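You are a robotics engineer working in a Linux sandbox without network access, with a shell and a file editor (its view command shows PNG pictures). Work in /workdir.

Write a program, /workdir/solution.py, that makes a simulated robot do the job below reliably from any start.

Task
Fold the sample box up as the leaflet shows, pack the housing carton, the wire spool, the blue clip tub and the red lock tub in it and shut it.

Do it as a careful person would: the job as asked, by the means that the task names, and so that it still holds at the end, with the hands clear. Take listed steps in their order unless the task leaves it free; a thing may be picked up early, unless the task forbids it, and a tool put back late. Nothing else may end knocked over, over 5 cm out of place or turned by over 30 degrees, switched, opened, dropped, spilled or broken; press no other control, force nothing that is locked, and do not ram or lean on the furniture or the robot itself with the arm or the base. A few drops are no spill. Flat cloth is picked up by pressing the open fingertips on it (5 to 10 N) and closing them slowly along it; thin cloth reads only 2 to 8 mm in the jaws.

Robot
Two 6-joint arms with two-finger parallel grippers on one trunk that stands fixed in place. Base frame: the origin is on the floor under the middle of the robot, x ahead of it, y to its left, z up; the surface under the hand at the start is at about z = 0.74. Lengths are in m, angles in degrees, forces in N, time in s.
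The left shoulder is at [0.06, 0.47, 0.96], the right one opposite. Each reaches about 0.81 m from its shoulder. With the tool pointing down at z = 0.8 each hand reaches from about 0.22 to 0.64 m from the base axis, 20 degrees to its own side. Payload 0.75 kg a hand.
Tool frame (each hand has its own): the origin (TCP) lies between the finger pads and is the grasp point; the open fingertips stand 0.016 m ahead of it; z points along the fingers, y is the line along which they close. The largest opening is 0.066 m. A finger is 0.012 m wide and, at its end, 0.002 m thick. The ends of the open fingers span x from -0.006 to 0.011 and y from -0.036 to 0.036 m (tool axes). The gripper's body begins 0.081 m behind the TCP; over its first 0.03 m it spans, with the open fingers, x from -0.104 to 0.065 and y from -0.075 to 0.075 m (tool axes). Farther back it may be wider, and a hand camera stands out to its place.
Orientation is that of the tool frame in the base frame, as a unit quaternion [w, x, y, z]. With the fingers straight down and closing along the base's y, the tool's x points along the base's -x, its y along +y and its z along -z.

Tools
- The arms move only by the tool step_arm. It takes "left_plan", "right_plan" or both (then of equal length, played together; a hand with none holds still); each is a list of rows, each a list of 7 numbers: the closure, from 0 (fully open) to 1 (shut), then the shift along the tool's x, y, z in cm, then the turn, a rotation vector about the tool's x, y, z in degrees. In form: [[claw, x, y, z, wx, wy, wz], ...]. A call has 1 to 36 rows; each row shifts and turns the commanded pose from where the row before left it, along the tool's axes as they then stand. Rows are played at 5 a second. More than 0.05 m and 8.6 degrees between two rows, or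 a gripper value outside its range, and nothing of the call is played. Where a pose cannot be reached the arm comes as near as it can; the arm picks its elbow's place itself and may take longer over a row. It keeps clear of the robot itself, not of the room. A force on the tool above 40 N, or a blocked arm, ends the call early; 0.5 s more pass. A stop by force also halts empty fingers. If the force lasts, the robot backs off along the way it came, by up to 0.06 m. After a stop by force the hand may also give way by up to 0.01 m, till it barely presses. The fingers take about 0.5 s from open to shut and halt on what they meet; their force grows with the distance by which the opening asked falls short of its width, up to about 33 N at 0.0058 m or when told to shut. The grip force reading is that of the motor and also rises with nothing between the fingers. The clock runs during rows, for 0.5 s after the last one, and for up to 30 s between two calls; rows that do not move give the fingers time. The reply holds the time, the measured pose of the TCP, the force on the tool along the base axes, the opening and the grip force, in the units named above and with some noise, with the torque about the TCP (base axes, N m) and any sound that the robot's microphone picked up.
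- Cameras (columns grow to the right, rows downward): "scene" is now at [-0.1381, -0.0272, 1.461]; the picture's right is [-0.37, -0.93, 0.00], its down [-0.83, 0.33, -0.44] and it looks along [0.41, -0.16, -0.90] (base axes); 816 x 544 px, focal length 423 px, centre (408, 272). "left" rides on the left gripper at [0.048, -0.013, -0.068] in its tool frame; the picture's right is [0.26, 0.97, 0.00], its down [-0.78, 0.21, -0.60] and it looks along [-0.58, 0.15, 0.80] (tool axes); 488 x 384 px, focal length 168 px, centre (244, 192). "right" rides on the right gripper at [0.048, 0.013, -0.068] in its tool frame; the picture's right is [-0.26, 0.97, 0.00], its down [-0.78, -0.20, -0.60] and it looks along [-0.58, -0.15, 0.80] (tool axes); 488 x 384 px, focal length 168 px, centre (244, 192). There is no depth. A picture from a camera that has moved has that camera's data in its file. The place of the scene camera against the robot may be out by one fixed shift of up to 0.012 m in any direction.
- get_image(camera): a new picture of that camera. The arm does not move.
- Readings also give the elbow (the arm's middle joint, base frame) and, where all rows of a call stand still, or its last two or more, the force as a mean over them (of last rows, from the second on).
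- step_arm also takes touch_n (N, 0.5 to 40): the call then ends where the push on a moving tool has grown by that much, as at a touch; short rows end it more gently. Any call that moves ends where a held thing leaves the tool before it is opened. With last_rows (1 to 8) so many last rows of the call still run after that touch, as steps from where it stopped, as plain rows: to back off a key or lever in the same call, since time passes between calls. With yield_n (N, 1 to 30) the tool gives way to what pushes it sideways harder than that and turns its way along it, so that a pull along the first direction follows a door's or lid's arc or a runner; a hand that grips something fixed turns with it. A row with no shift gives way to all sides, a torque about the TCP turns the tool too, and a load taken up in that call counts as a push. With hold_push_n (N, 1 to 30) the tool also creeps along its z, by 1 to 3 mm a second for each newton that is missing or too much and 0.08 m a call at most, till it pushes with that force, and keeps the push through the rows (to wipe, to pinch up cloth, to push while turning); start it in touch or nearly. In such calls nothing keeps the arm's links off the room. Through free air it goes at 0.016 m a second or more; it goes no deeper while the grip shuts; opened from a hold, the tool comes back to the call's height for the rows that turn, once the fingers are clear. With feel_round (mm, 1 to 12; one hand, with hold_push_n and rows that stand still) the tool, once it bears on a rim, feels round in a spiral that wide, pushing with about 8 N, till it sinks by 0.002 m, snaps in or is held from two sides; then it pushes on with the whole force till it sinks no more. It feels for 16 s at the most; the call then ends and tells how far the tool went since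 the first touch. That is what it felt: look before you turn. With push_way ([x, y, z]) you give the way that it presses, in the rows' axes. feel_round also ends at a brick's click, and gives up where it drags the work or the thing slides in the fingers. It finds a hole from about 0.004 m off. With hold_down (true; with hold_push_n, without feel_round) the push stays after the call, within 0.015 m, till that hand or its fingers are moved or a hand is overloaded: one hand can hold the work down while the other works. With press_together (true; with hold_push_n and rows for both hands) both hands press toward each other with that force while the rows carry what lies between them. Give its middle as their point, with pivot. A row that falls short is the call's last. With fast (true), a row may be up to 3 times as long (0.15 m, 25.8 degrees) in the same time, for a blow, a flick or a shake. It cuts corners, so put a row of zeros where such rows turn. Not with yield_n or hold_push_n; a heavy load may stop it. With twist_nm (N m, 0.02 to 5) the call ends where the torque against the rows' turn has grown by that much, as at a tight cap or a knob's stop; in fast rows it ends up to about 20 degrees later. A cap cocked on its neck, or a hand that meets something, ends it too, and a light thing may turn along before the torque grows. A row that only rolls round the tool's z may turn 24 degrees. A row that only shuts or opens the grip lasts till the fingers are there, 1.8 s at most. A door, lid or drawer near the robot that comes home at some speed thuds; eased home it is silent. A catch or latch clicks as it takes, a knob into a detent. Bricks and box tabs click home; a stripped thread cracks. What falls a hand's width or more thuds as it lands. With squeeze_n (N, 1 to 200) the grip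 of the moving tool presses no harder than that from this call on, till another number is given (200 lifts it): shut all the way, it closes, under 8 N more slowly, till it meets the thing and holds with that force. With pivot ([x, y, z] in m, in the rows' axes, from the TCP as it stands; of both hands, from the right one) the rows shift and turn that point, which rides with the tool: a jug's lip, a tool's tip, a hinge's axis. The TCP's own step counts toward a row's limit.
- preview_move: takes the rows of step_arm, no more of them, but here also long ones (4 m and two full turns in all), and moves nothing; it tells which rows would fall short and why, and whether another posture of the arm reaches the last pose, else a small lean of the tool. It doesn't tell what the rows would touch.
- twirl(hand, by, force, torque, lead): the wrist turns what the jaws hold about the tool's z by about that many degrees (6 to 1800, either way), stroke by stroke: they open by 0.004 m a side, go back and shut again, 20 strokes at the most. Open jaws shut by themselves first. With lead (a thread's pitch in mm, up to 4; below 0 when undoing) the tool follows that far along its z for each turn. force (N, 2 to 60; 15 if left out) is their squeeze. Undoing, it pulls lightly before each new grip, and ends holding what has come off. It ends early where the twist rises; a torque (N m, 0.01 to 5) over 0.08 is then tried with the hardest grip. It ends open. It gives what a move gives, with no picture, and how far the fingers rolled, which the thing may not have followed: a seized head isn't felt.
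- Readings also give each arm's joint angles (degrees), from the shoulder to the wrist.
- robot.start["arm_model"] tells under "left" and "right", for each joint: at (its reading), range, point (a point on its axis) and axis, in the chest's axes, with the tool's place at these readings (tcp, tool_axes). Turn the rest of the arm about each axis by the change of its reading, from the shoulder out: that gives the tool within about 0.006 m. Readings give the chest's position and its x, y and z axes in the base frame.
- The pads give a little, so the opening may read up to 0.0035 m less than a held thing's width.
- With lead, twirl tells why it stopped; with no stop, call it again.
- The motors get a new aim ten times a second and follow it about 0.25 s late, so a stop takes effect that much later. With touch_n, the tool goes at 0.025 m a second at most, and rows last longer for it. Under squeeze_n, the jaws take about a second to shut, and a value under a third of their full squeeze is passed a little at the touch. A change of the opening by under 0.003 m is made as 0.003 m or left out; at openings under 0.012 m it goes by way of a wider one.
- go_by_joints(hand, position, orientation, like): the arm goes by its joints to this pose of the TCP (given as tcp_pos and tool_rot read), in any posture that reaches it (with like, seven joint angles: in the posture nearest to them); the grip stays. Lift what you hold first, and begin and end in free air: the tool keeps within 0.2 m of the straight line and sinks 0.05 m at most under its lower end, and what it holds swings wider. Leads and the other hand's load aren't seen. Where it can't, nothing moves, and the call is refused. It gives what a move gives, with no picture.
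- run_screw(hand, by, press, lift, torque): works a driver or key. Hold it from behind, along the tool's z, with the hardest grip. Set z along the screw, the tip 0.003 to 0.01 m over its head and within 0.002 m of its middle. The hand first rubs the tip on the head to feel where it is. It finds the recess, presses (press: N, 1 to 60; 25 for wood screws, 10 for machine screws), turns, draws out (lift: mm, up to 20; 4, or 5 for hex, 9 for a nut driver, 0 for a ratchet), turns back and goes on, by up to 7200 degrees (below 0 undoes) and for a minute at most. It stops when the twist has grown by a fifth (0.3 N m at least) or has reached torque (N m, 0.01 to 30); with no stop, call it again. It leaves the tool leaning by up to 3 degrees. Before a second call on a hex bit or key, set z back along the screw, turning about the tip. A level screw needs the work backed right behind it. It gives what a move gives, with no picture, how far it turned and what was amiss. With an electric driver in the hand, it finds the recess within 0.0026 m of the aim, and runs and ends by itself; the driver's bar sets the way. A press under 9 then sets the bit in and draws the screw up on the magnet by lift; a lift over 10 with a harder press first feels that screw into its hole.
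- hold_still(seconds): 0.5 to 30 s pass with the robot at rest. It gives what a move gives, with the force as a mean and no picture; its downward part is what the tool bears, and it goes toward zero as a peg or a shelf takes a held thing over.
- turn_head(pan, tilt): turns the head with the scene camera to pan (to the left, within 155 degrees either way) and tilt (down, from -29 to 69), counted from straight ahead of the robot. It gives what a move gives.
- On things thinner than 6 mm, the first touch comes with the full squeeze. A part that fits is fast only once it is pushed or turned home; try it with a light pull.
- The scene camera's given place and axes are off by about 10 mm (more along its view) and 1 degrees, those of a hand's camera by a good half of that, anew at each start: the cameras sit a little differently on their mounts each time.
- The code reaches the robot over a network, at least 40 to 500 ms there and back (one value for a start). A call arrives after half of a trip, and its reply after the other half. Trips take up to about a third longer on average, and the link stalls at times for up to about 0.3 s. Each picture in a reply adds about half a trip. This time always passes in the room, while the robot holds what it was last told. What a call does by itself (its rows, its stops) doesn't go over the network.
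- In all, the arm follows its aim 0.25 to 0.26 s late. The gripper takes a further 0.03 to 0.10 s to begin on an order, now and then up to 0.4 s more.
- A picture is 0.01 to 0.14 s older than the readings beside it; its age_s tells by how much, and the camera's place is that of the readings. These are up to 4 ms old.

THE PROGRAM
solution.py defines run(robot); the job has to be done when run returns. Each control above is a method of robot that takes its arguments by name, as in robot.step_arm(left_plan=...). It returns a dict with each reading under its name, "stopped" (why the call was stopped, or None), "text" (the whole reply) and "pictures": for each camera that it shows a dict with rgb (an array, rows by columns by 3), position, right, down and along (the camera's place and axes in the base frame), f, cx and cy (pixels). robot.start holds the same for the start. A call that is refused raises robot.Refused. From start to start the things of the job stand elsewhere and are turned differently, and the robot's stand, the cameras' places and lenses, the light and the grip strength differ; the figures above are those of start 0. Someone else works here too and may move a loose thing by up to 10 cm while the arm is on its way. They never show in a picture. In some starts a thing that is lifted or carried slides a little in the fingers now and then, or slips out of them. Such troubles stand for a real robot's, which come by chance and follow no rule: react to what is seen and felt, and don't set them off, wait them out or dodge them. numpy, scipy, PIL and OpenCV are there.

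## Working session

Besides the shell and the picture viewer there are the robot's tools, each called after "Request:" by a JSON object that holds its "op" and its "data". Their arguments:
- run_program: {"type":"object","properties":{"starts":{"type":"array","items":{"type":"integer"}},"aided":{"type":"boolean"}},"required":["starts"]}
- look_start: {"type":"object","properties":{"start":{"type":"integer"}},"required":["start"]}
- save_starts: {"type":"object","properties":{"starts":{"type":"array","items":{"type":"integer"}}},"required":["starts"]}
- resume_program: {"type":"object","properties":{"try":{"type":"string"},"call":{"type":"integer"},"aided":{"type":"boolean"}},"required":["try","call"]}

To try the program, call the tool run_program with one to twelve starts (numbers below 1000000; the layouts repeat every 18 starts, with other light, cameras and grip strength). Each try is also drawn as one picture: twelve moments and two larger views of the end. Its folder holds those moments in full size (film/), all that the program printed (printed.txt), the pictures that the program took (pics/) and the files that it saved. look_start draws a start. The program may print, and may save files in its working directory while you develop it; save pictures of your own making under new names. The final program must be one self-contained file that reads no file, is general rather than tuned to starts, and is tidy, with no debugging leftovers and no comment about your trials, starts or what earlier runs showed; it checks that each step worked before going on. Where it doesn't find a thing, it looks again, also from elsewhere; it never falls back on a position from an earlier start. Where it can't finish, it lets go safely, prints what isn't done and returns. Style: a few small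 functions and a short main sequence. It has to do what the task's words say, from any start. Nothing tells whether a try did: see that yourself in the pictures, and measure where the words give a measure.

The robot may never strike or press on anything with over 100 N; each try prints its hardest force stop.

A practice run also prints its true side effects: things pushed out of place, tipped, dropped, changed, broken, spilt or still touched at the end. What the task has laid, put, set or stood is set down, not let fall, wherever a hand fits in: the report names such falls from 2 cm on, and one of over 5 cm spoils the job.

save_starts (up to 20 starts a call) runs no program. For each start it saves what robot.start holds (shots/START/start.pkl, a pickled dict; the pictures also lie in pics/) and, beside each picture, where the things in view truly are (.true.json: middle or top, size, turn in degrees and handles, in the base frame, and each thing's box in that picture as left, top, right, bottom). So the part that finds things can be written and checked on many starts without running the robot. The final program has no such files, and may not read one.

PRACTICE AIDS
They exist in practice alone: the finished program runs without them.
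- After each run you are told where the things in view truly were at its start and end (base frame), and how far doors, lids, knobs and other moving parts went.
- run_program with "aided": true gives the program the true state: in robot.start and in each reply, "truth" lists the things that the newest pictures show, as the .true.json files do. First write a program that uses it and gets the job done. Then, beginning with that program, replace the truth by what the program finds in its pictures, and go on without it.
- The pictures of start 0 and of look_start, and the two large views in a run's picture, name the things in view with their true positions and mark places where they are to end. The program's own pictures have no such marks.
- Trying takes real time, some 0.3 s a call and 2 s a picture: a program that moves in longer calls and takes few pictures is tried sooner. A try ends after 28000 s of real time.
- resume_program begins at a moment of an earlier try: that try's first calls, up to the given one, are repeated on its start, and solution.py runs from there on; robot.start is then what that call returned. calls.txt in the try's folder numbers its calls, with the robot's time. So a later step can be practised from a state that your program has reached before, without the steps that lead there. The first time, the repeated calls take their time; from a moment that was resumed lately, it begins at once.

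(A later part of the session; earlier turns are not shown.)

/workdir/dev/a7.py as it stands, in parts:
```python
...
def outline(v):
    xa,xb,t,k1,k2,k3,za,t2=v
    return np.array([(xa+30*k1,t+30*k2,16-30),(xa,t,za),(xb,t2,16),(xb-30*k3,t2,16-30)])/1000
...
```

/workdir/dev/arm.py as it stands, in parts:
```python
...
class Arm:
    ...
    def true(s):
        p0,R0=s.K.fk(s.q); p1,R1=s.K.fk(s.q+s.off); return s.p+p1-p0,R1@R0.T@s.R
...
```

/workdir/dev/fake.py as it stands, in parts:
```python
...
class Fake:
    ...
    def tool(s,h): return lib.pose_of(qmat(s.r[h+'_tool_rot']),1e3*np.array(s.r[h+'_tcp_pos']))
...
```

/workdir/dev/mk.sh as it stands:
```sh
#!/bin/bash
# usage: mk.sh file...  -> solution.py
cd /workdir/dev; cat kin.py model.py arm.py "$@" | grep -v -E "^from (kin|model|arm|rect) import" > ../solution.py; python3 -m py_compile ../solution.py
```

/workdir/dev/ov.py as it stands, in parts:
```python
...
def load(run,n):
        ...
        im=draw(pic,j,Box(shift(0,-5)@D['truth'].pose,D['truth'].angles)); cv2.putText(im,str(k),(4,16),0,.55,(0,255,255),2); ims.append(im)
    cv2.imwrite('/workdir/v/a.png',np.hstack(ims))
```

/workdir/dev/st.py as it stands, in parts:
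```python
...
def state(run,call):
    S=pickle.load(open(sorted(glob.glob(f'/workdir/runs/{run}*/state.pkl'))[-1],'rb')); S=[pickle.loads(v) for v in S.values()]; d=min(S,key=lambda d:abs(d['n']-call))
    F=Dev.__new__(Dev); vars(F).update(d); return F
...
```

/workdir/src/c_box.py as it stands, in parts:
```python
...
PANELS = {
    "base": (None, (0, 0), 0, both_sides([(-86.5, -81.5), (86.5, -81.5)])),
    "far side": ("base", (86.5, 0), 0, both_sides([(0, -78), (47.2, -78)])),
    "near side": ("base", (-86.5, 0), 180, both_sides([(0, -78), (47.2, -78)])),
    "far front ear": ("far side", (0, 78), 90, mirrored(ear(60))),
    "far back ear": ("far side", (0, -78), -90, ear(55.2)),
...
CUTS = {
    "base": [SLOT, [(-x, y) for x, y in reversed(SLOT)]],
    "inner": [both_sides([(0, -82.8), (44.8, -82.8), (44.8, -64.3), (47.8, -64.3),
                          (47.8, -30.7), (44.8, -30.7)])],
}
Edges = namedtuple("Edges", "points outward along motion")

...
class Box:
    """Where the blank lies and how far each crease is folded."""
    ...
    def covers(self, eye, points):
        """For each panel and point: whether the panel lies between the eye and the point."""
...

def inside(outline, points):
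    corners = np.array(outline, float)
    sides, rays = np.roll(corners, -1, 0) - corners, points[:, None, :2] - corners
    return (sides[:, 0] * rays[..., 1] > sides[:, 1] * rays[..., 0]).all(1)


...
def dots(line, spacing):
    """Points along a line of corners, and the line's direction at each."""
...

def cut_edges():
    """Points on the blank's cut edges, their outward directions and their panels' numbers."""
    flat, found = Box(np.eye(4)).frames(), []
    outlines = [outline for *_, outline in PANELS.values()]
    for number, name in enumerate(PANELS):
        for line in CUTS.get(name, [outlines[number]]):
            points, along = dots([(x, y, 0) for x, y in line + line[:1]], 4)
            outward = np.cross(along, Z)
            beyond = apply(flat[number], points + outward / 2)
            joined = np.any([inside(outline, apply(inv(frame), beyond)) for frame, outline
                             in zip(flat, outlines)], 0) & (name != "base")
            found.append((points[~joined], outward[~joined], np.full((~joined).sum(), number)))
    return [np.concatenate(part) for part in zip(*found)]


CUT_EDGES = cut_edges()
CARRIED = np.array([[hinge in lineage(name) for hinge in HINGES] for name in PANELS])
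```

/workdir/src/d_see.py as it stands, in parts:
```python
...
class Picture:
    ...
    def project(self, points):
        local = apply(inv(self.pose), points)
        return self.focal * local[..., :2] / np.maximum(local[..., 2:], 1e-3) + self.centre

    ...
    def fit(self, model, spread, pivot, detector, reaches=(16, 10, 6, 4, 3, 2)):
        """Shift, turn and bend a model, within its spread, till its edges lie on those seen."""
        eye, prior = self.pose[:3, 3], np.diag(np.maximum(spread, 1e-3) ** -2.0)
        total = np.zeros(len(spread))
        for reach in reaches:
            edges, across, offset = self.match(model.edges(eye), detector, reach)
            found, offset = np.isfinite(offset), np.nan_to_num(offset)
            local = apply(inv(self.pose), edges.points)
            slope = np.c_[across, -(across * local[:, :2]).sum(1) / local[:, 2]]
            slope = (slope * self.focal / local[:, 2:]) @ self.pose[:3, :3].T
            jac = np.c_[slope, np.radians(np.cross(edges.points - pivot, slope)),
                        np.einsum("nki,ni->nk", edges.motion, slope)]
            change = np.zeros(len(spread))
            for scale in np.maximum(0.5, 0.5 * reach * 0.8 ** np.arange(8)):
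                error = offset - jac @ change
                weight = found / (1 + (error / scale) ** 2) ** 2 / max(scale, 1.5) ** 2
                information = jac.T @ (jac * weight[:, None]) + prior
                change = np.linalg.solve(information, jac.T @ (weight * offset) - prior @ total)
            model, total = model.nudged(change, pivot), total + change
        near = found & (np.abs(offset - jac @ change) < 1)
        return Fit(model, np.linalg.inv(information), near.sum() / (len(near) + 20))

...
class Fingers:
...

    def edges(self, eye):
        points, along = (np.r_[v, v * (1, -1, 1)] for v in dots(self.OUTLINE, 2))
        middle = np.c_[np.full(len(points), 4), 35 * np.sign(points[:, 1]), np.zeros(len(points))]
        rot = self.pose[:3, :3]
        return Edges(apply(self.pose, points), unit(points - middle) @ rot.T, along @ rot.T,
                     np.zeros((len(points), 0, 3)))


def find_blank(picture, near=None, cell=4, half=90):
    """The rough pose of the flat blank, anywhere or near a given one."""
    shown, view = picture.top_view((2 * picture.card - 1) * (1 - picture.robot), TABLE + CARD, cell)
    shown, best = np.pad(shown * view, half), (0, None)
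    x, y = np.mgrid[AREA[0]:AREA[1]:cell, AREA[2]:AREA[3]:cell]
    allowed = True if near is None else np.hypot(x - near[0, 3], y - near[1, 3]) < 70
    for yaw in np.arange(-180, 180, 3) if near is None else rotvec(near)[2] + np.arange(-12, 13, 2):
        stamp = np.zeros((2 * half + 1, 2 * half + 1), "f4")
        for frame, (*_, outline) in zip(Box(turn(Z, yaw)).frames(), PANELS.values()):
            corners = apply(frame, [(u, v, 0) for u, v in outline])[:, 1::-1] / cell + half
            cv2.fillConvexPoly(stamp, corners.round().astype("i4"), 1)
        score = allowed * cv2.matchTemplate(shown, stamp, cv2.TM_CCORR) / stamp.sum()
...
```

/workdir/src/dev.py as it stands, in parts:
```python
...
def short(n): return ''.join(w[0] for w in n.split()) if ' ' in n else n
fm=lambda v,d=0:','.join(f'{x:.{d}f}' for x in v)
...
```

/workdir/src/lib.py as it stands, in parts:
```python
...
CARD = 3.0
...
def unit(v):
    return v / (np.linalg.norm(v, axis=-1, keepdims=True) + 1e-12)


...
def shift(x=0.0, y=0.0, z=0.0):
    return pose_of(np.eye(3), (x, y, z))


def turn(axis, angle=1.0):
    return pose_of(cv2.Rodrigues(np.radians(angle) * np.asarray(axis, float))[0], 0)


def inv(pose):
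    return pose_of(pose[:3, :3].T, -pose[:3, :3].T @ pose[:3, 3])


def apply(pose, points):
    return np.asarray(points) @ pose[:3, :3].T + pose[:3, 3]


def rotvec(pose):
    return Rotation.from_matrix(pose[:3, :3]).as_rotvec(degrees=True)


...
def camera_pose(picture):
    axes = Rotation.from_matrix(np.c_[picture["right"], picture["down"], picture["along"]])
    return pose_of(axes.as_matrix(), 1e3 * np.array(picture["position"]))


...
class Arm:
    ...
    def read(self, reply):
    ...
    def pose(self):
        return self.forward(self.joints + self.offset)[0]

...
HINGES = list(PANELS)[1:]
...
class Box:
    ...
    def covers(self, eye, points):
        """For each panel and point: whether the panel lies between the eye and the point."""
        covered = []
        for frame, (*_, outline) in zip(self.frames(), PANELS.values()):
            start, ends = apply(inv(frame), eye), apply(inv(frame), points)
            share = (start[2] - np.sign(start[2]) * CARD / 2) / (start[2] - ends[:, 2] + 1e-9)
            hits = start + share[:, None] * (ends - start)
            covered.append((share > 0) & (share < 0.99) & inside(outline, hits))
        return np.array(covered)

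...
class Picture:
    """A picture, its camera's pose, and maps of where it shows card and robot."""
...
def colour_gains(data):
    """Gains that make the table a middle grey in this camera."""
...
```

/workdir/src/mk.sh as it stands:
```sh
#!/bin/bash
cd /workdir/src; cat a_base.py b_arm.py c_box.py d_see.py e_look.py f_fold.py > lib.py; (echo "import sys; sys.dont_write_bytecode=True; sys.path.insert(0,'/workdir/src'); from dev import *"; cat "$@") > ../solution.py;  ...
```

```bash
cd /workdir; python3 - <<'EOF'
s=open('src/c_box.py').read()
a=s.index('    def edges(self, eye):'); b=s.index('def inside(')
s=s[:a]+'''    def edges(self, eye):
        """The cut edges that can be seen from the eye, and the creases that form the outline."""
        points, outward, owner, crease = BORDERS
        frames = self.frames()
        rot, origin = frames[owner, :3, :3], frames[owner, :3, 3]
        points = np.einsum("nij,nj->ni", rot, points) + origin
        outward = np.einsum("nij,nj->ni", rot, outward)
        normal, ray = rot[:, :, 2], unit(points - eye)
        along, facing = np.cross(normal, outward), (ray * normal).sum(1, keepdims=True)
        aside = unit(np.cross(ray, along)) * np.sign(-facing)
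        points = points + CARD / 2 * np.where(crease, aside, -np.sign(facing) * normal)
        free = ~self.covers(eye, eye + 9 * (points + CARD * aside - eye)).any(0)
        seen = ~self.covers(eye, points).any(0) & np.where(crease[:, 0], free, np.abs(facing[:, 0]) > 0.1)
        motion = np.cross(points[:, None] - frames[1:, :3, 3], frames[1:, :3, 1])
        motion *= np.radians(1) * CARRIED[owner][:, :, None]
        return Edges(*(v[seen] for v in (points, aside, along, motion, free)))


'''+s[b:]
s=s.replace('"points outward along motion"','"points outward along motion free"')
a=s.index('def cut_edges'); b=s.index('CARRIED = ')
s=s[:a]+'''def borders():
    """Points round the panels: place, outward direction, panel number, and whether on a crease."""
    flat, found = Box(np.eye(4)).frames(), []
    outlines = [outline for *_, outline in PANELS.values()]
    for number, name in enumerate(PANELS):
        for line in CUTS.get(name, [outlines[number]]):
            points, along = dots([(x, y, 0) for x, y in line + line[:1]], 4)
            outward = np.cross(along, Z)
            beyond = apply(flat[number], points + outward / 2)
            joined = np.any([inside(outline, apply(inv(frame), beyond)) for frame, outline
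                             in zip(flat, outlines)], 0) & (name != "base")
            keep = ~joined | (points[:, 0] == 0)
            found.append([v[keep] for v in (points, outward, np.full(len(keep), number),
                                            joined[:, None])])
    return [np.concatenate(part) for part in zip(*found)]


BORDERS = borders()
'''+s[b:]
open('src/c_box.py','w').write(s)
s=open('src/d_see.py').read()
s=s.replace("np.zeros((len(points), 0, 3)))","np.zeros((len(points), 0, 3)), np.ones(len(points), bool))")
s=s.replace("""        near = found & (np.abs(offset - jac @ change) < 1)
""","""        near = (found & (np.abs(offset - jac @ change) < 1))[edges.free]
""")
s=s.replace("near.sum() / (len(near) + 20))","near.sum() / (len(near) + 8))")
open('src/d_see.py','w').write(s)
EOF
src/mk.sh e14.py; cd dev; python3 - <<'EOF'
from ov import *
ims=[]
for run,n in [('038',[177]),('039',[187,190,199]),('043',[239]),('034',None)]:
    for k,pic,D,j in load(run,n)[-3:]:
        b=Box(shift(1,-5)@D['truth'].pose,D['truth'].angles); im=cv2.resize((255*(j['rgb'][...,::-1]/255.)**.75).astype('u1'),None,fx=1,fy=1)
        im[pic.card<.5]//=np.array([1,2,2],'u1'); e=b.edges(pic.pose[:3,3])
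        for (u,v),f,o in zip(pic.project(e.points),e.free,pic.project(e.points+e.outward*2)):
            if abs(u)<2000 and abs(v)<2000: cv2.line(im,(int(round(u)),int(round(v))),tuple(np.round(o).astype(int).tolist()),(0,255,0) if f else (0,0,255),1)
        cv2.putText(im,f'{run}/{k}',(4,16),0,.55,(0,255,255),2); ims.append(im)
while len(ims)%4: ims.append(ims[0]*0)
cv2.imwrite('/workdir/v/a.png',np.vstack([np.hstack(ims[i:i+4]) for i in range(0,len(ims),4)]))
EOF
```

```text
(no output)
```

View /workdir/v/a.png

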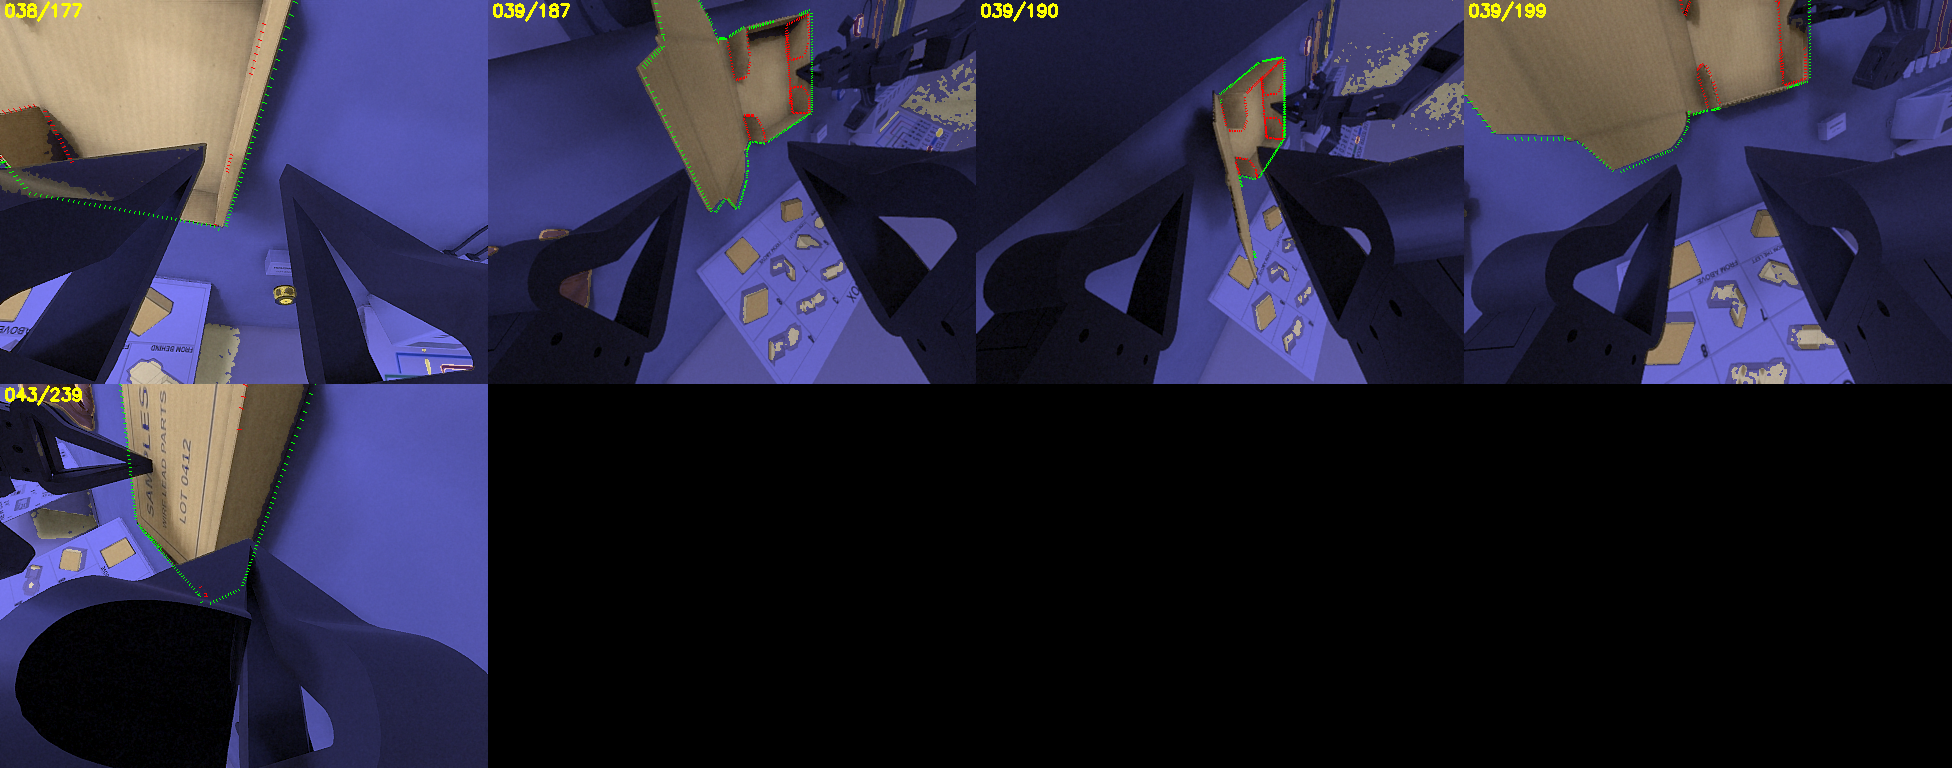

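```bash
cd /workdir; python3 - <<'EOF'
s=open('src/c_box.py').read()
s=s.replace("            covered.append((share > 0) & (share < 0.99) & inside(outline, hits))","            ahead = (1 - share) * np.linalg.norm(ends - start, axis=1)\n            covered.append((share > 0) & (ahead > 1) & inside(outline, hits))")
open('src/c_box.py','w').write(s)
EOF
src/mk.sh e14.py; cd dev; cat > t_see.py <<'EOF'
from ov import *
import lib
data=[]
for r in ['023','024','025','026','027','028','029','030','031','032','033','034','035','036','037','038','039','040','041','042','043']:
    try: data+=[(r,*x) for x in load(r,None)]
    except Exception as e: print(r,repr(e)[:60])
rng=np.random.default_rng(0)
def fit(pic,box,tool,slid=6,wide=()):
    spread=np.r_[slid,slid,1,.4,.4,slid/3,[8 if n in wide else 2 if box.angles[n]>3 else .2 for n in HINGES]]
    return pic.fit(box,spread,tool[:3,3],pic.card_edge,(24,16,10,6,4,3,2))
old=Box.edges
def only_free(s,eye):
    e=old(s,eye); return Edges(*(v[e.free] for v in e))
for r,k,pic,D,j in data:
    if D.get('tilt',0) and (abs(D['tilt'][0])>1 or D['tilt'][1]): continue
    t=Box(shift(1,-5)@D['truth'].pose,D['truth'].angles); b=Box(t.pose@shift(*rng.normal(0,3,2))@turn(Z,rng.normal()),{n:a+rng.normal()*2*(a>3) for n,a in t.angles.items()}); out=[]
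    for f in (old,only_free):
        Box.edges=f; F=fit(pic,b,D['tool']); d=inv(t.pose)@F.model.pose; da={n:F.model.angles[n]-t.angles[n] for n in HINGES}; w=max(da,key=lambda n:abs(da[n]))
        out.append(f"s{F.support:.2f} {fm(d[:3,3],1)} {rotvec(d)[2]:.1f} {short(w)}{da[w]:+.0f}".ljust(36))
    print(r,k,*out)
EOF
python3 t_see.py
```

```text
023 39 s0.91 -1.3,-0.9,-0.5 -0.5 fs-0       s0.90 -1.7,-0.6,-0.1 -0.6 ffe-0     
023 42 s0.90 -1.4,-1.3,-0.3 -0.6 fs-1       s0.90 -1.6,-1.0,-0.0 -0.6 fs-0      
023 47 s0.91 -1.3,-1.5,-0.3 -0.7 fs-1       s0.90 -1.6,-1.1,-0.0 -0.8 fs-0      
023 50 s0.91 -1.1,-1.4,-0.2 0.2 fs-2        s0.89 -1.1,-0.8,0.0 0.1 fs-2        
023 52 s0.87 -0.8,-1.1,-0.6 0.2 fs-0        s0.87 -1.3,-1.4,-0.2 0.0 front-0    
024 36 s0.86 -1.3,-0.8,-0.1 -0.6 back-0     s0.86 -1.4,-0.8,0.0 -0.6 back-0     
024 45 s0.94 -2.4,-1.2,-0.3 -0.4 fbe-2      s0.93 -2.6,-1.3,-0.2 -0.4 fbe-3     
024 54 s0.91 -1.4,-0.7,0.1 -0.4 fbe-2       s0.91 -1.5,-0.1,0.2 -0.4 fbe-2      
024 63 s0.91 -0.9,-1.0,0.1 -0.1 fbe+1       s0.91 -0.9,-0.7,0.2 -0.1 fbe+1      
024 72 s0.89 -0.8,-1.7,0.2 -0.0 fbe-5       s0.89 -0.8,-1.7,0.3 -0.0 fbe-5      
024 81 s0.85 -1.9,-0.8,-0.4 -0.0 fbe-3      s0.85 -1.9,-0.8,-0.4 -0.0 fbe-3     
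024 89 s0.74 -1.6,-0.6,0.1 -0.0 fs-4        s0.74 -1.6,-0.6,0.1 -0.0 fs-4       
025 36 s0.93 -1.4,-1.5,0.3 -0.6 nfe+0       s0.93 -1.5,-1.4,0.5 -0.6 nfe+0      
025 43 s0.81 -1.2,-0.9,0.0 -0.8 fs-1        s0.81 -1.2,-0.8,0.1 -0.8 fs-1       
025 50 s0.93 -1.0,-1.5,0.3 0.0 fs-1         s0.93 -1.0,-1.2,0.4 0.0 fs-1        
025 56 s0.91 -0.6,-1.0,0.0 -0.3 fs-1        s0.91 -0.6,-0.8,0.2 -0.3 fs-1       
025 62 s0.91 -0.6,-1.9,0.5 -0.2 fs-1        s0.92 -0.6,-1.1,0.3 -0.2 fs-1       
025 70 s0.92 -0.6,-2.1,0.5 -0.7 fs-1        s0.92 -0.7,-2.0,0.4 -0.7 fs-1       
025 73 s0.93 -1.1,-0.6,0.1 -0.5 fs+1        s0.93 -1.1,-0.1,0.1 -0.5 fs+1       
025 80 s0.91 -1.4,-0.2,0.3 -0.2 fs+1        s0.91 -1.4,0.5,0.2 -0.2 fs+1        
025 86 s0.92 -1.5,-0.3,0.2 0.1 fs+1         s0.92 -1.5,0.1,0.2 0.0 fs+1         
025 92 s0.90 -1.8,-0.4,0.1 0.3 fs-3         s0.86 -3.0,-0.1,0.2 0.1 ns+3        
025 98 s0.87 -1.1,-0.6,0.4 0.1 ns+4         s0.90 -1.0,-0.3,0.3 -0.1 fs+1       
026 101 s0.88 -2.1,-2.0,0.4 -0.1 ns-1        s0.90 -2.1,-2.0,0.4 -0.1 ns-1       
026 104 s0.81 0.7,-0.2,-0.3 -0.2 ns-1        s0.82 0.7,-0.3,0.1 -0.2 fs+1        
026 109 s0.82 -0.4,-0.4,-0.4 -0.7 ns-2       s0.82 -0.4,-0.5,-0.2 -0.6 fs+2      
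026 114 s0.69 2.6,-1.2,0.4 0.3 fs+2          s0.58 4.0,2.8,0.0 1.1 fs+3          
026 119 s0.90 -0.7,-0.1,0.1 -0.7 ns+2        s0.89 -0.8,-3.4,-0.0 -0.7 ns+2      
026 121 s0.86 -1.5,-1.9,0.6 -0.8 ns-0        s0.86 -1.8,-1.8,0.7 -0.8 ns+0       
027 100 s0.81 -1.9,-1.7,0.2 -0.3 fs-1        s0.81 -1.8,-1.7,0.2 -0.2 fs-1       
027 104 s0.82 1.9,0.3,-0.0 -0.3 ns+3         s0.83 1.9,-0.2,-0.0 -0.3 ns+3       
027 109 s0.80 0.9,-0.1,-0.2 -0.0 ns+1        s0.80 1.6,-0.6,0.1 0.2 ns+1         
027 112 s0.85 1.5,-0.6,-0.1 -0.1 ns-1        s0.79 0.6,-0.8,0.5 -0.1 fs+0        
027 117 s0.70 0.5,-1.3,-0.3 -0.2 ffe+3       s0.71 0.6,-1.7,-0.1 -0.1 ffe+3      
027 121 s0.83 1.7,-0.6,0.7 -0.3 nfe-2        s0.83 1.7,-0.6,0.7 -0.3 fs-2        
027 125 s0.80 -1.8,-1.1,0.3 0.2 fs-3         s0.80 -1.7,-1.1,0.3 0.2 fs-3        
029 125 s0.83 1.6,-1.5,-0.5 -0.2 nfe+3       s0.89 2.8,-1.5,-0.6 -0.5 ns-3       
029 130 s0.82 0.8,-0.3,1.5 -0.6 nfe+1        s0.75 0.8,-1.0,0.8 -0.6 nfe+3       
029 133 s0.70 0.6,-2.0,0.7 -0.9 ffe-1        s0.70 0.8,-1.9,0.8 -0.9 nbe+2       
029 138 s0.83 0.8,-1.4,0.2 -0.4 ns+2         s0.88 1.1,-1.5,0.1 -0.5 ns+2        
029 143 s0.81 0.9,0.1,1.3 -0.5 fbe+3         s0.81 0.8,0.2,1.3 -0.5 fbe+3        
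029 146 s0.75 -0.5,-0.7,1.4 -0.4 ffe-5       s0.69 -1.0,-0.3,1.5 -0.7 ffe-5      
029 154 s0.71 0.9,-2.2,0.8 -0.8 ffe+2        s0.69 0.7,-2.2,0.8 -0.7 ffe+2       
029 158 s0.79 -0.6,-0.6,-0.3 -1.0 nfe-4      s0.81 -1.5,-1.6,0.2 -0.7 ffe-3      
029 160 s0.67 -0.8,-0.1,-0.0 -0.8 ffe-4      s0.82 -0.5,-1.5,-0.2 -0.7 ffe-4     
029 162 s0.70 -2.0,0.1,-0.0 -0.6 nfe-5       s0.72 0.4,-0.0,-0.4 -0.6 nfe-5      
029 166 s0.79 -0.1,-0.3,-0.2 -0.7 nbe+1      s0.79 0.4,-0.4,-0.3 -0.7 nbe+1      
030 145 s0.81 -0.8,-1.1,0.8 -0.2 ns+1        s0.81 -0.8,-1.2,0.7 -0.2 ns+1       
030 152 s0.74 -0.1,-0.4,0.8 -0.6 ffe-2       s0.80 -0.2,-1.3,0.9 -0.7 ffe-3      
030 155 s0.72 1.0,-1.2,0.5 -0.8 ffe-2        s0.72 0.9,-1.1,0.4 -0.8 ffe-2       
030 159 s0.70 -0.3,0.8,-0.1 -1.0 front+4     s0.70 0.2,-0.8,0.2 -0.9 inner-3     
030 161 s0.73 0.0,-1.9,-0.4 -0.8 fbe-3       s0.74 -0.8,-1.0,-0.2 -0.7 fbe-3     
030 163 s0.59 -1.8,-2.4,-0.1 -0.7 top-4      s0.59 -1.8,-2.4,-0.1 -0.7 top-4     
030 167 s0.82 2.0,-0.6,-0.0 -0.2 top-3       s0.80 2.6,-0.4,-0.2 -0.2 top-3      
031 162 s0.71 -2.3,0.3,-0.2 -0.5 fs-2        s0.67 -2.8,-1.7,-0.2 -0.4 fs-2      
031 165 s0.59 -2.5,-0.9,-0.1 -0.6 front+4    s0.51 -2.1,-4.0,0.2 -0.7 nbe+2      
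031 168 s0.54 -3.7,-1.4,0.0 -1.1 nbe-5       s0.62 -2.9,-1.9,0.1 -1.2 nbe-5      
031 171 s0.81 -1.2,-0.6,-0.5 -0.6 top+3      s0.75 -2.4,-0.3,-0.1 -0.5 top+4     
032 39 s0.93 -1.4,-1.4,-0.0 -0.6 nfe+0      s0.92 -1.5,-1.0,0.1 -0.7 ffe-0      
032 46 s0.86 -0.8,-1.5,0.3 -0.0 fs-2        s0.86 -0.7,-1.4,0.2 -0.0 fs-2       
032 53 s0.91 -1.2,-1.6,0.2 -0.8 fs-0        s0.91 -1.2,-1.3,0.3 -0.9 fs-1       
032 59 s0.88 -0.5,-2.1,0.6 -0.1 fs+1        s0.86 -0.2,-0.5,0.1 -0.1 fs+1       
032 67 s0.87 -1.1,-1.5,0.5 -0.0 fs-1        s0.86 -1.6,-0.3,0.3 -0.2 fs-2       
032 70 s0.91 -1.7,-0.1,-0.1 0.1 fs-5        s0.91 -1.7,0.6,-0.1 0.1 fs-5        
033 154 s0.69 1.4,-1.3,1.0 -0.8 fbe+6        s0.66 1.5,-0.1,1.2 -0.8 fbe+6       
033 163 s0.50 -1.8,-0.4,-0.2 -0.8 ns+3       s0.55 -1.5,-0.4,-0.2 -0.9 ns+3      
033 167 s0.85 -0.4,-0.6,0.2 0.1 inner+3      s0.83 -0.6,-0.3,0.0 -0.0 front+2    
035 166 s0.67 -2.6,-0.3,0.1 -1.0 fs-3        s0.67 -3.1,0.2,-0.1 -0.9 fs-3       
035 168 s0.44 -2.9,-2.8,0.1 -0.5 ns-3        s0.61 -0.9,-2.8,0.2 -0.6 ns-3       
035 171 s0.83 -0.7,-0.6,0.1 -0.1 top+3       s0.79 -0.9,-1.6,0.1 -0.2 ffe+3      
036 165 s0.46 6.1,-2.9,0.0 -0.1 fs-3         s0.46 6.1,-2.9,0.0 -0.1 fs-3        
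036 168 s0.64 -1.2,0.4,-0.2 -0.9 nfe-2       s0.67 -1.1,0.3,-0.2 -0.8 nfe-2      
037 175 s0.73 3.2,-3.5,-0.2 -0.5 front-6     s0.81 3.3,-13.0,-0.9 -0.2 front-14  
038 177 s0.36 0.9,-0.5,0.2 1.4 fbe+5         s0.63 -0.1,0.1,0.3 0.7 fbe+5        
039 177 s0.40 0.9,0.4,-0.1 -0.7 ns-4         s0.62 0.8,0.6,-0.1 -0.9 ns-4        
039 187 s0.84 -2.1,-2.0,0.2 -0.2 nbe-3       s0.84 -2.1,-2.0,0.2 -0.1 nbe-3      
039 190 s0.71 0.1,-1.8,-0.0 1.3 ffe+3        s0.70 0.0,-2.0,-0.1 1.3 ffe+3       
039 196 s0.26 -1.2,4.3,0.2 0.5 nw-4          s0.28 -1.4,6.7,0.5 0.7 nw-4         
039 199 s0.86 0.6,-3.1,0.3 -0.7 inner-3      s0.85 0.5,-3.3,0.4 -0.7 inner-3     
039 205 s0.44 -3.2,0.1,0.3 0.3 nfe-4         s0.48 -3.9,0.4,0.5 0.4 nfe-4        
039 208 s0.76 -4.6,-0.5,1.7 0.6 nw-5         s0.78 -4.7,-0.7,1.8 0.6 nw-5        
039 215 s0.39 0.2,-10.7,-0.3 0.1 top+4       s0.39 -1.6,-10.6,-0.4 -0.6 top+4    
040 219 s0.64 3.8,0.4,2.3 2.2 nfe-3          s0.65 4.2,0.6,2.4 2.3 nfe-3         
040 235 s0.60 -2.3,-2.5,0.7 -1.5 fw+4        s0.78 -3.0,-2.9,1.1 -1.2 fw+4       
041 187 s0.91 -1.3,-2.5,0.2 -0.4 fbe+4       s0.91 -1.4,-2.4,0.2 -0.4 fbe+4      
041 191 s0.78 -0.9,-0.3,-0.4 -0.5 ns-5       s0.77 -0.9,-0.2,-0.4 -0.5 ns-5      
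041 194 s0.70 0.7,1.7,-0.6 1.4 ns-4          s0.72 0.2,2.2,-0.6 1.3 ns-4         
041 200 s0.83 -0.2,-2.0,-0.8 -0.4 nbe-3      s0.83 -0.3,-2.0,-0.9 -0.4 nbe-3     
041 203 s0.51 -1.7,-2.0,0.3 -0.7 ns+2        s0.53 -1.7,-1.6,0.5 -1.1 front-3    
041 209 s0.72 -1.4,-2.8,0.2 0.1 inner-3      s0.73 -1.5,-3.0,0.2 0.2 inner-3     
041 212 s0.78 -1.6,0.4,-0.1 0.4 ns+4         s0.83 -2.0,0.5,0.1 0.8 ns+4         
041 218 s0.00 -2.0,-2.0,-0.4 0.3 front+4     s0.04 0.1,4.6,0.0 0.2 front+4       
042 221 s0.74 1.9,-1.8,0.5 -0.3 ns-3         s0.68 2.9,-0.9,-0.0 -0.3 fs+4       
043 221 s0.69 3.1,1.4,0.2 -0.3 fs+4          s0.69 3.1,1.4,0.2 -0.2 fs+4         
043 230 s0.00 0.6,-0.9,0.0 1.0 flap+5        s0.00 0.6,-0.9,0.0 1.0 flap+5       
043 232 s0.81 7.7,-1.5,-0.2 0.2 ffe+4        s0.75 7.7,-1.7,-0.2 0.3 ffe+4       
043 234 s0.71 2.6,-1.3,0.5 0.2 nw+4          s0.73 1.4,-1.5,0.5 -0.2 nw+4        
043 239 s0.54 -4.5,-0.0,0.3 -1.8 fs-5        s0.54 -4.5,-0.0,0.3 -1.8 fs-5       
043 241 s0.69 1.3,-2.2,0.2 -1.2 ffe+4        s0.69 1.3,-2.2,0.2 -1.2 ffe+4       
```

```bash
cd /workdir/dev; cat > t_it.py <<'EOF'
from ov import *
ITEMS=('housing carton','wire spool','blue clip tub','red lock tub'); cols=[]
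for n in range(18):
    S=pickle.load(open(f'/workdir/shots/{n}/start.pkl','rb')); d=S['pictures']['scene']; P=Picture(d,camera_pose(d),colour_gains(d))
    T=json.load(open(f'/workdir/shots/{n}/pics/000_scene.true.json')); T={t['name']:t for t in (T if isinstance(T,list) else T['things'])}; col=[]
    for k in ITEMS:
        u,v=P.project(np.array(T[k]['centre'])*1e3).round().astype(int); im=np.clip(P.rgb[v-22:v+22,u-22:u+22],0,255).astype('u1')
        col.append(cv2.resize(im[...,::-1],(100,100),interpolation=cv2.INTER_CUBIC))
    cols.append(np.vstack(col))
top=np.hstack(cols)
ims=[np.clip(p.rgb,0,255).astype('u1')[...,::-1] for r,n in (('040',[219]),('039',[177])) for k,p,D,j in load(r,n)]
low=np.hstack(ims); low=np.pad(low,((0,0),(0,top.shape[1]-low.shape[1]),(0,0)))
cv2.imwrite('/workdir/v/a.png',np.vstack([top,low]))
EOF
python3 t_it.py
```

```text
(no output)
```

View /workdir/v/a.png

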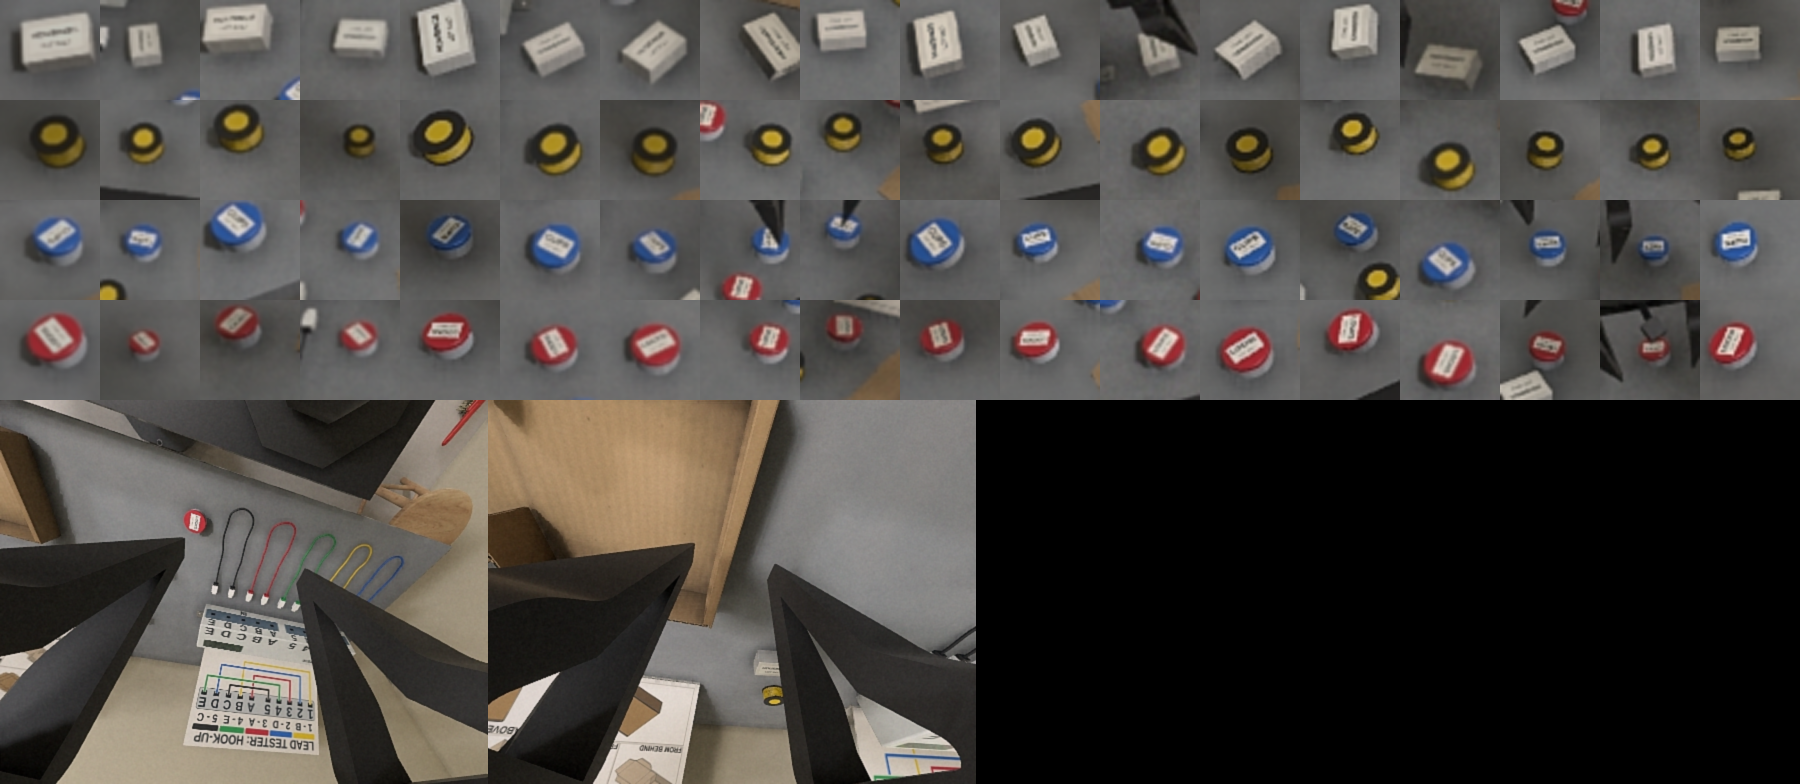

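```bash
cd /workdir; ls runs/036*/; tail -12 runs/036*/solution.py 2>/dev/null; cat runs/036*/out.txt runs/037*/out.txt; tail -22 runs/035*/out.txt | head -16
```

```text
calls.txt
d
film
film.png
lib_copy.txt
out.txt
pics
printed.txt
solution.py
state.pkl
import sys; sys.dont_write_bytecode=True; sys.path.insert(0,'/workdir/src'); from dev import *
def run(robot):
    F=Dev(robot,'033'); R,L=F.right,F.left
    def B(x,z,lean,gap,fz,fy=0): return Step(F.under_front(x-81.5,z,lean,gap),gap,-fz*Z+fy*F.box.pose[:3,1],pace=5)
    F.stroke(L,B(45,35.5,25,42,5))
    F.stroke(L,B(49,25,12,36,7))
    F.stroke(L,B(55,12,0,30,8))
    F.move(L,B(66,11,0,17,2),Step(gap=0,push=0,rows=1),Step(rows=4)); F.picture(L)
    F.move(L,Step(F.under_front(-6.8,13,0,0),rows=5),Step(rows=3))
    F.release(L, 30); F.see(L, front=(60, 90), top=(90,), inner=(90,))
160 resumed at 402.0 402.0
161 run l 4,60,29 e 1,1,2 g42/1 F17 fs=91 ns=92 ffe=96 fbe=83 nfe=97 nbe=84 front=88 top=94 inner=15 @=327,-33,-2
162 run l 2,64,19 e -1,2,-3 g36/1 F13 ns=90 top=97 inner=40
163 run l 0,66,7 e -3,1,-5 g31/1 F15 inner=58
164 run l -1,73,8 e -2,3,-3 g8/25 F8 fs=88 ns=88 front=90 top=72 inner=109 @=328,-34,-3
166 run l -2,73,9 e -3,3,-5 g8/25 F12 
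167 release l 2,72,71 e 1,1,-2 g60/0 F8 top=75 inner=104
168 fit l s0.26 -5.2,-4.6,-0.2 0.0,0.1,-0.1 fs=80/88 ns=79/88 ffe=81/96 fbe=81/83 nfe=80/97 nbe=80/84 front=93/90 top=90/75 inner=90/104
167 resumed at 415.1 415.1
168 unpin r 3,-41,100 e 1,-1,-1 g0/25 F8 fs=88 ns=88 ffe=96 fbe=83 nfe=97 nbe=84 front=90 top=75 inner=104 @=327,-34,-3
170 run l 1,73,49 e -1,-0,0 g0/26 F7 top=78 inner=101
171 run l 1,73,48 e -1,-0,-1 g0/26 F19 top=82 inner=97 heard: click, click
171 
172 run l 1,73,48 e -1,-1,-1 g0/26 F17 top=85 inner=94
172 
173 run l 1,73,48 e -1,-0,-1 g0/26 F22 top=90 inner=90
173 s allow a turn about the tool's z of: [140.0, -200.0]
chest position: [-0.0002, -0.0001, 0.96]
chest axes: [[1.0, 0.0, 0.0001], [0.0, 1.0, 0.0001], [-0.0001, -0.0001, 1.0]]
head pan, tilt: [0.0, 57.9]
174 run l 1,73,94 e -1,0,-5 g60/0 F8 
160 resumed at 402.0 402.0
161 run l 4,61,31 e 0,1,3 g40/1 F18 fs=91 ns=92 ffe=96 fbe=83 nfe=97 nbe=84 front=87 top=94 inner=15 @=327,-33,-2
162 run l 3,63,21 e 0,0,0 g32/1 F12 ns=90 top=97 inner=39 stopped in row 3 (left hand): the held thing left the tool; the comman
163 run l 3,63,25 e -0,1,1 g32/2 F6 inner=34 @=327,-32,-2
164 run l 3,65,26 e 0,0,0 g25/4 F11 front=89 inner=44 @=329,-34,-2 stopped in row 2 (left hand): the held thing left the tool; the comman
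165 run l 3,65,26 e 2,-1,9 g25/4 F17 
167 run l 3,70,26 e 2,-4,10 g16/29 F13 top=95 inner=64 @=329,-37,-2
169 run l 2,71,26 e -2,-9,11 r -2,-0,1 g16/28 F10 inner=66 @=327,-43,-1
170 release l 3,68,86 e 2,-1,10 g60/0 F7 fs=82 ns=80 front=50 top=56 inner=35 @=329,-33,-2
171 fit l s0.43 1.0,-5.4,-0.3 0.0,0.0,-0.0 ffe=81/96 nfe=80/97 nbe=80/84 front=60/50 top=91/56 inner=92/35
```

```bash
cd /workdir/dev; python3 - <<'EOF'
import pickle,glob,sys
sys.path.insert(0,'/workdir/src'); sys.dont_write_bytecode=True
import dev
for run,ns in (('035',range(160,170)),('041',(195,197,204,206,213,215)),('043',(223,225))):
    S=[pickle.loads(v) for v in pickle.load(open(glob.glob(f'/workdir/runs/{run}*/state.pkl')[0],'rb')).values()]
    for d in S:
        if d['n'] in ns: r=d['reply']; print(run,d['n'],r['right_contact_force'],r['right_tcp_pos'],r['right_opening'],r['right_grasp_force'],r['left_opening'])
print(S[-1]['reply'].keys())
EOF
grep -h "left the tool" ../runs/035*/printed.txt | head -2
```

```text
035 160 [1.1, 5.1, 19.5] [0.3306, -0.0822, 0.7629] 0.0 26.0 0.0508
035 161 [0.8, 4.7, 19.1] [0.3305, -0.0821, 0.7626] 0.0 25.3 0.0403
035 163 [3.4, 1.5, 3.9] [0.3305, -0.0813, 0.7633] 0.0 25.9 0.0325
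035 165 [-0.9, -0.5, 0.3] [0.3309, -0.0815, 0.7635] 0.0 25.8 0.0252
035 167 [-1.0, -1.5, 1.6] [0.3309, -0.0814, 0.7635] 0.0 26.0 0.0161
035 169 [0.0, -0.5, 2.7] [0.331, -0.0815, 0.7636] 0.0 25.6 0.0157
041 195 [-6.2, -3.1, 4.1] [0.2993, -0.2816, 0.8528] 0.0018 33.4 0.0084
041 197 [-10.3, -8.9, 3.0] [0.3499, -0.2399, 0.8871] 0.0035 33.6 0.0084
041 204 [5.6, 0.1, 0.3] [0.5226, -0.2485, 0.8541] 0.0018 33.1 0.0084
041 206 [5.1, 0.2, 0.0] [0.4605, -0.2385, 0.8813] 0.0035 32.7 0.0084
041 213 [-0.2, 0.6, 3.6] [0.4219, -0.3067, 0.8732] 0.0018 32.8 0.0084
041 215 [-6.2, -9.0, 4.4] [0.4013, -0.292, 0.767] 0.0018 33.5 0.0084
043 223 [5.1, 1.9, 1.7] [0.2291, -0.4094, 1.0611] 0.0598 0.2 0.0
043 225 [9.9, -0.7, -7.3] [0.4207, -0.3106, 0.7595] 0.0 25.6 0.0
dict_keys(['stopped', 'text', 'time', 'left_tcp_pos', 'left_tool_rot', 'left_contact_force', 'left_moment', 'left_opening', 'left_grasp_force', 'left_joint angles', 'left_elbow', 'right_tcp_pos', 'right_tool_rot', 'right_contact_force', 'right_moment', 'right_opening', 'right_grasp_force', 'right_joint angles', 'right_elbow', 'chest position', 'chest axes', 'head pan, tilt', 'truth', 'pictures'])
```

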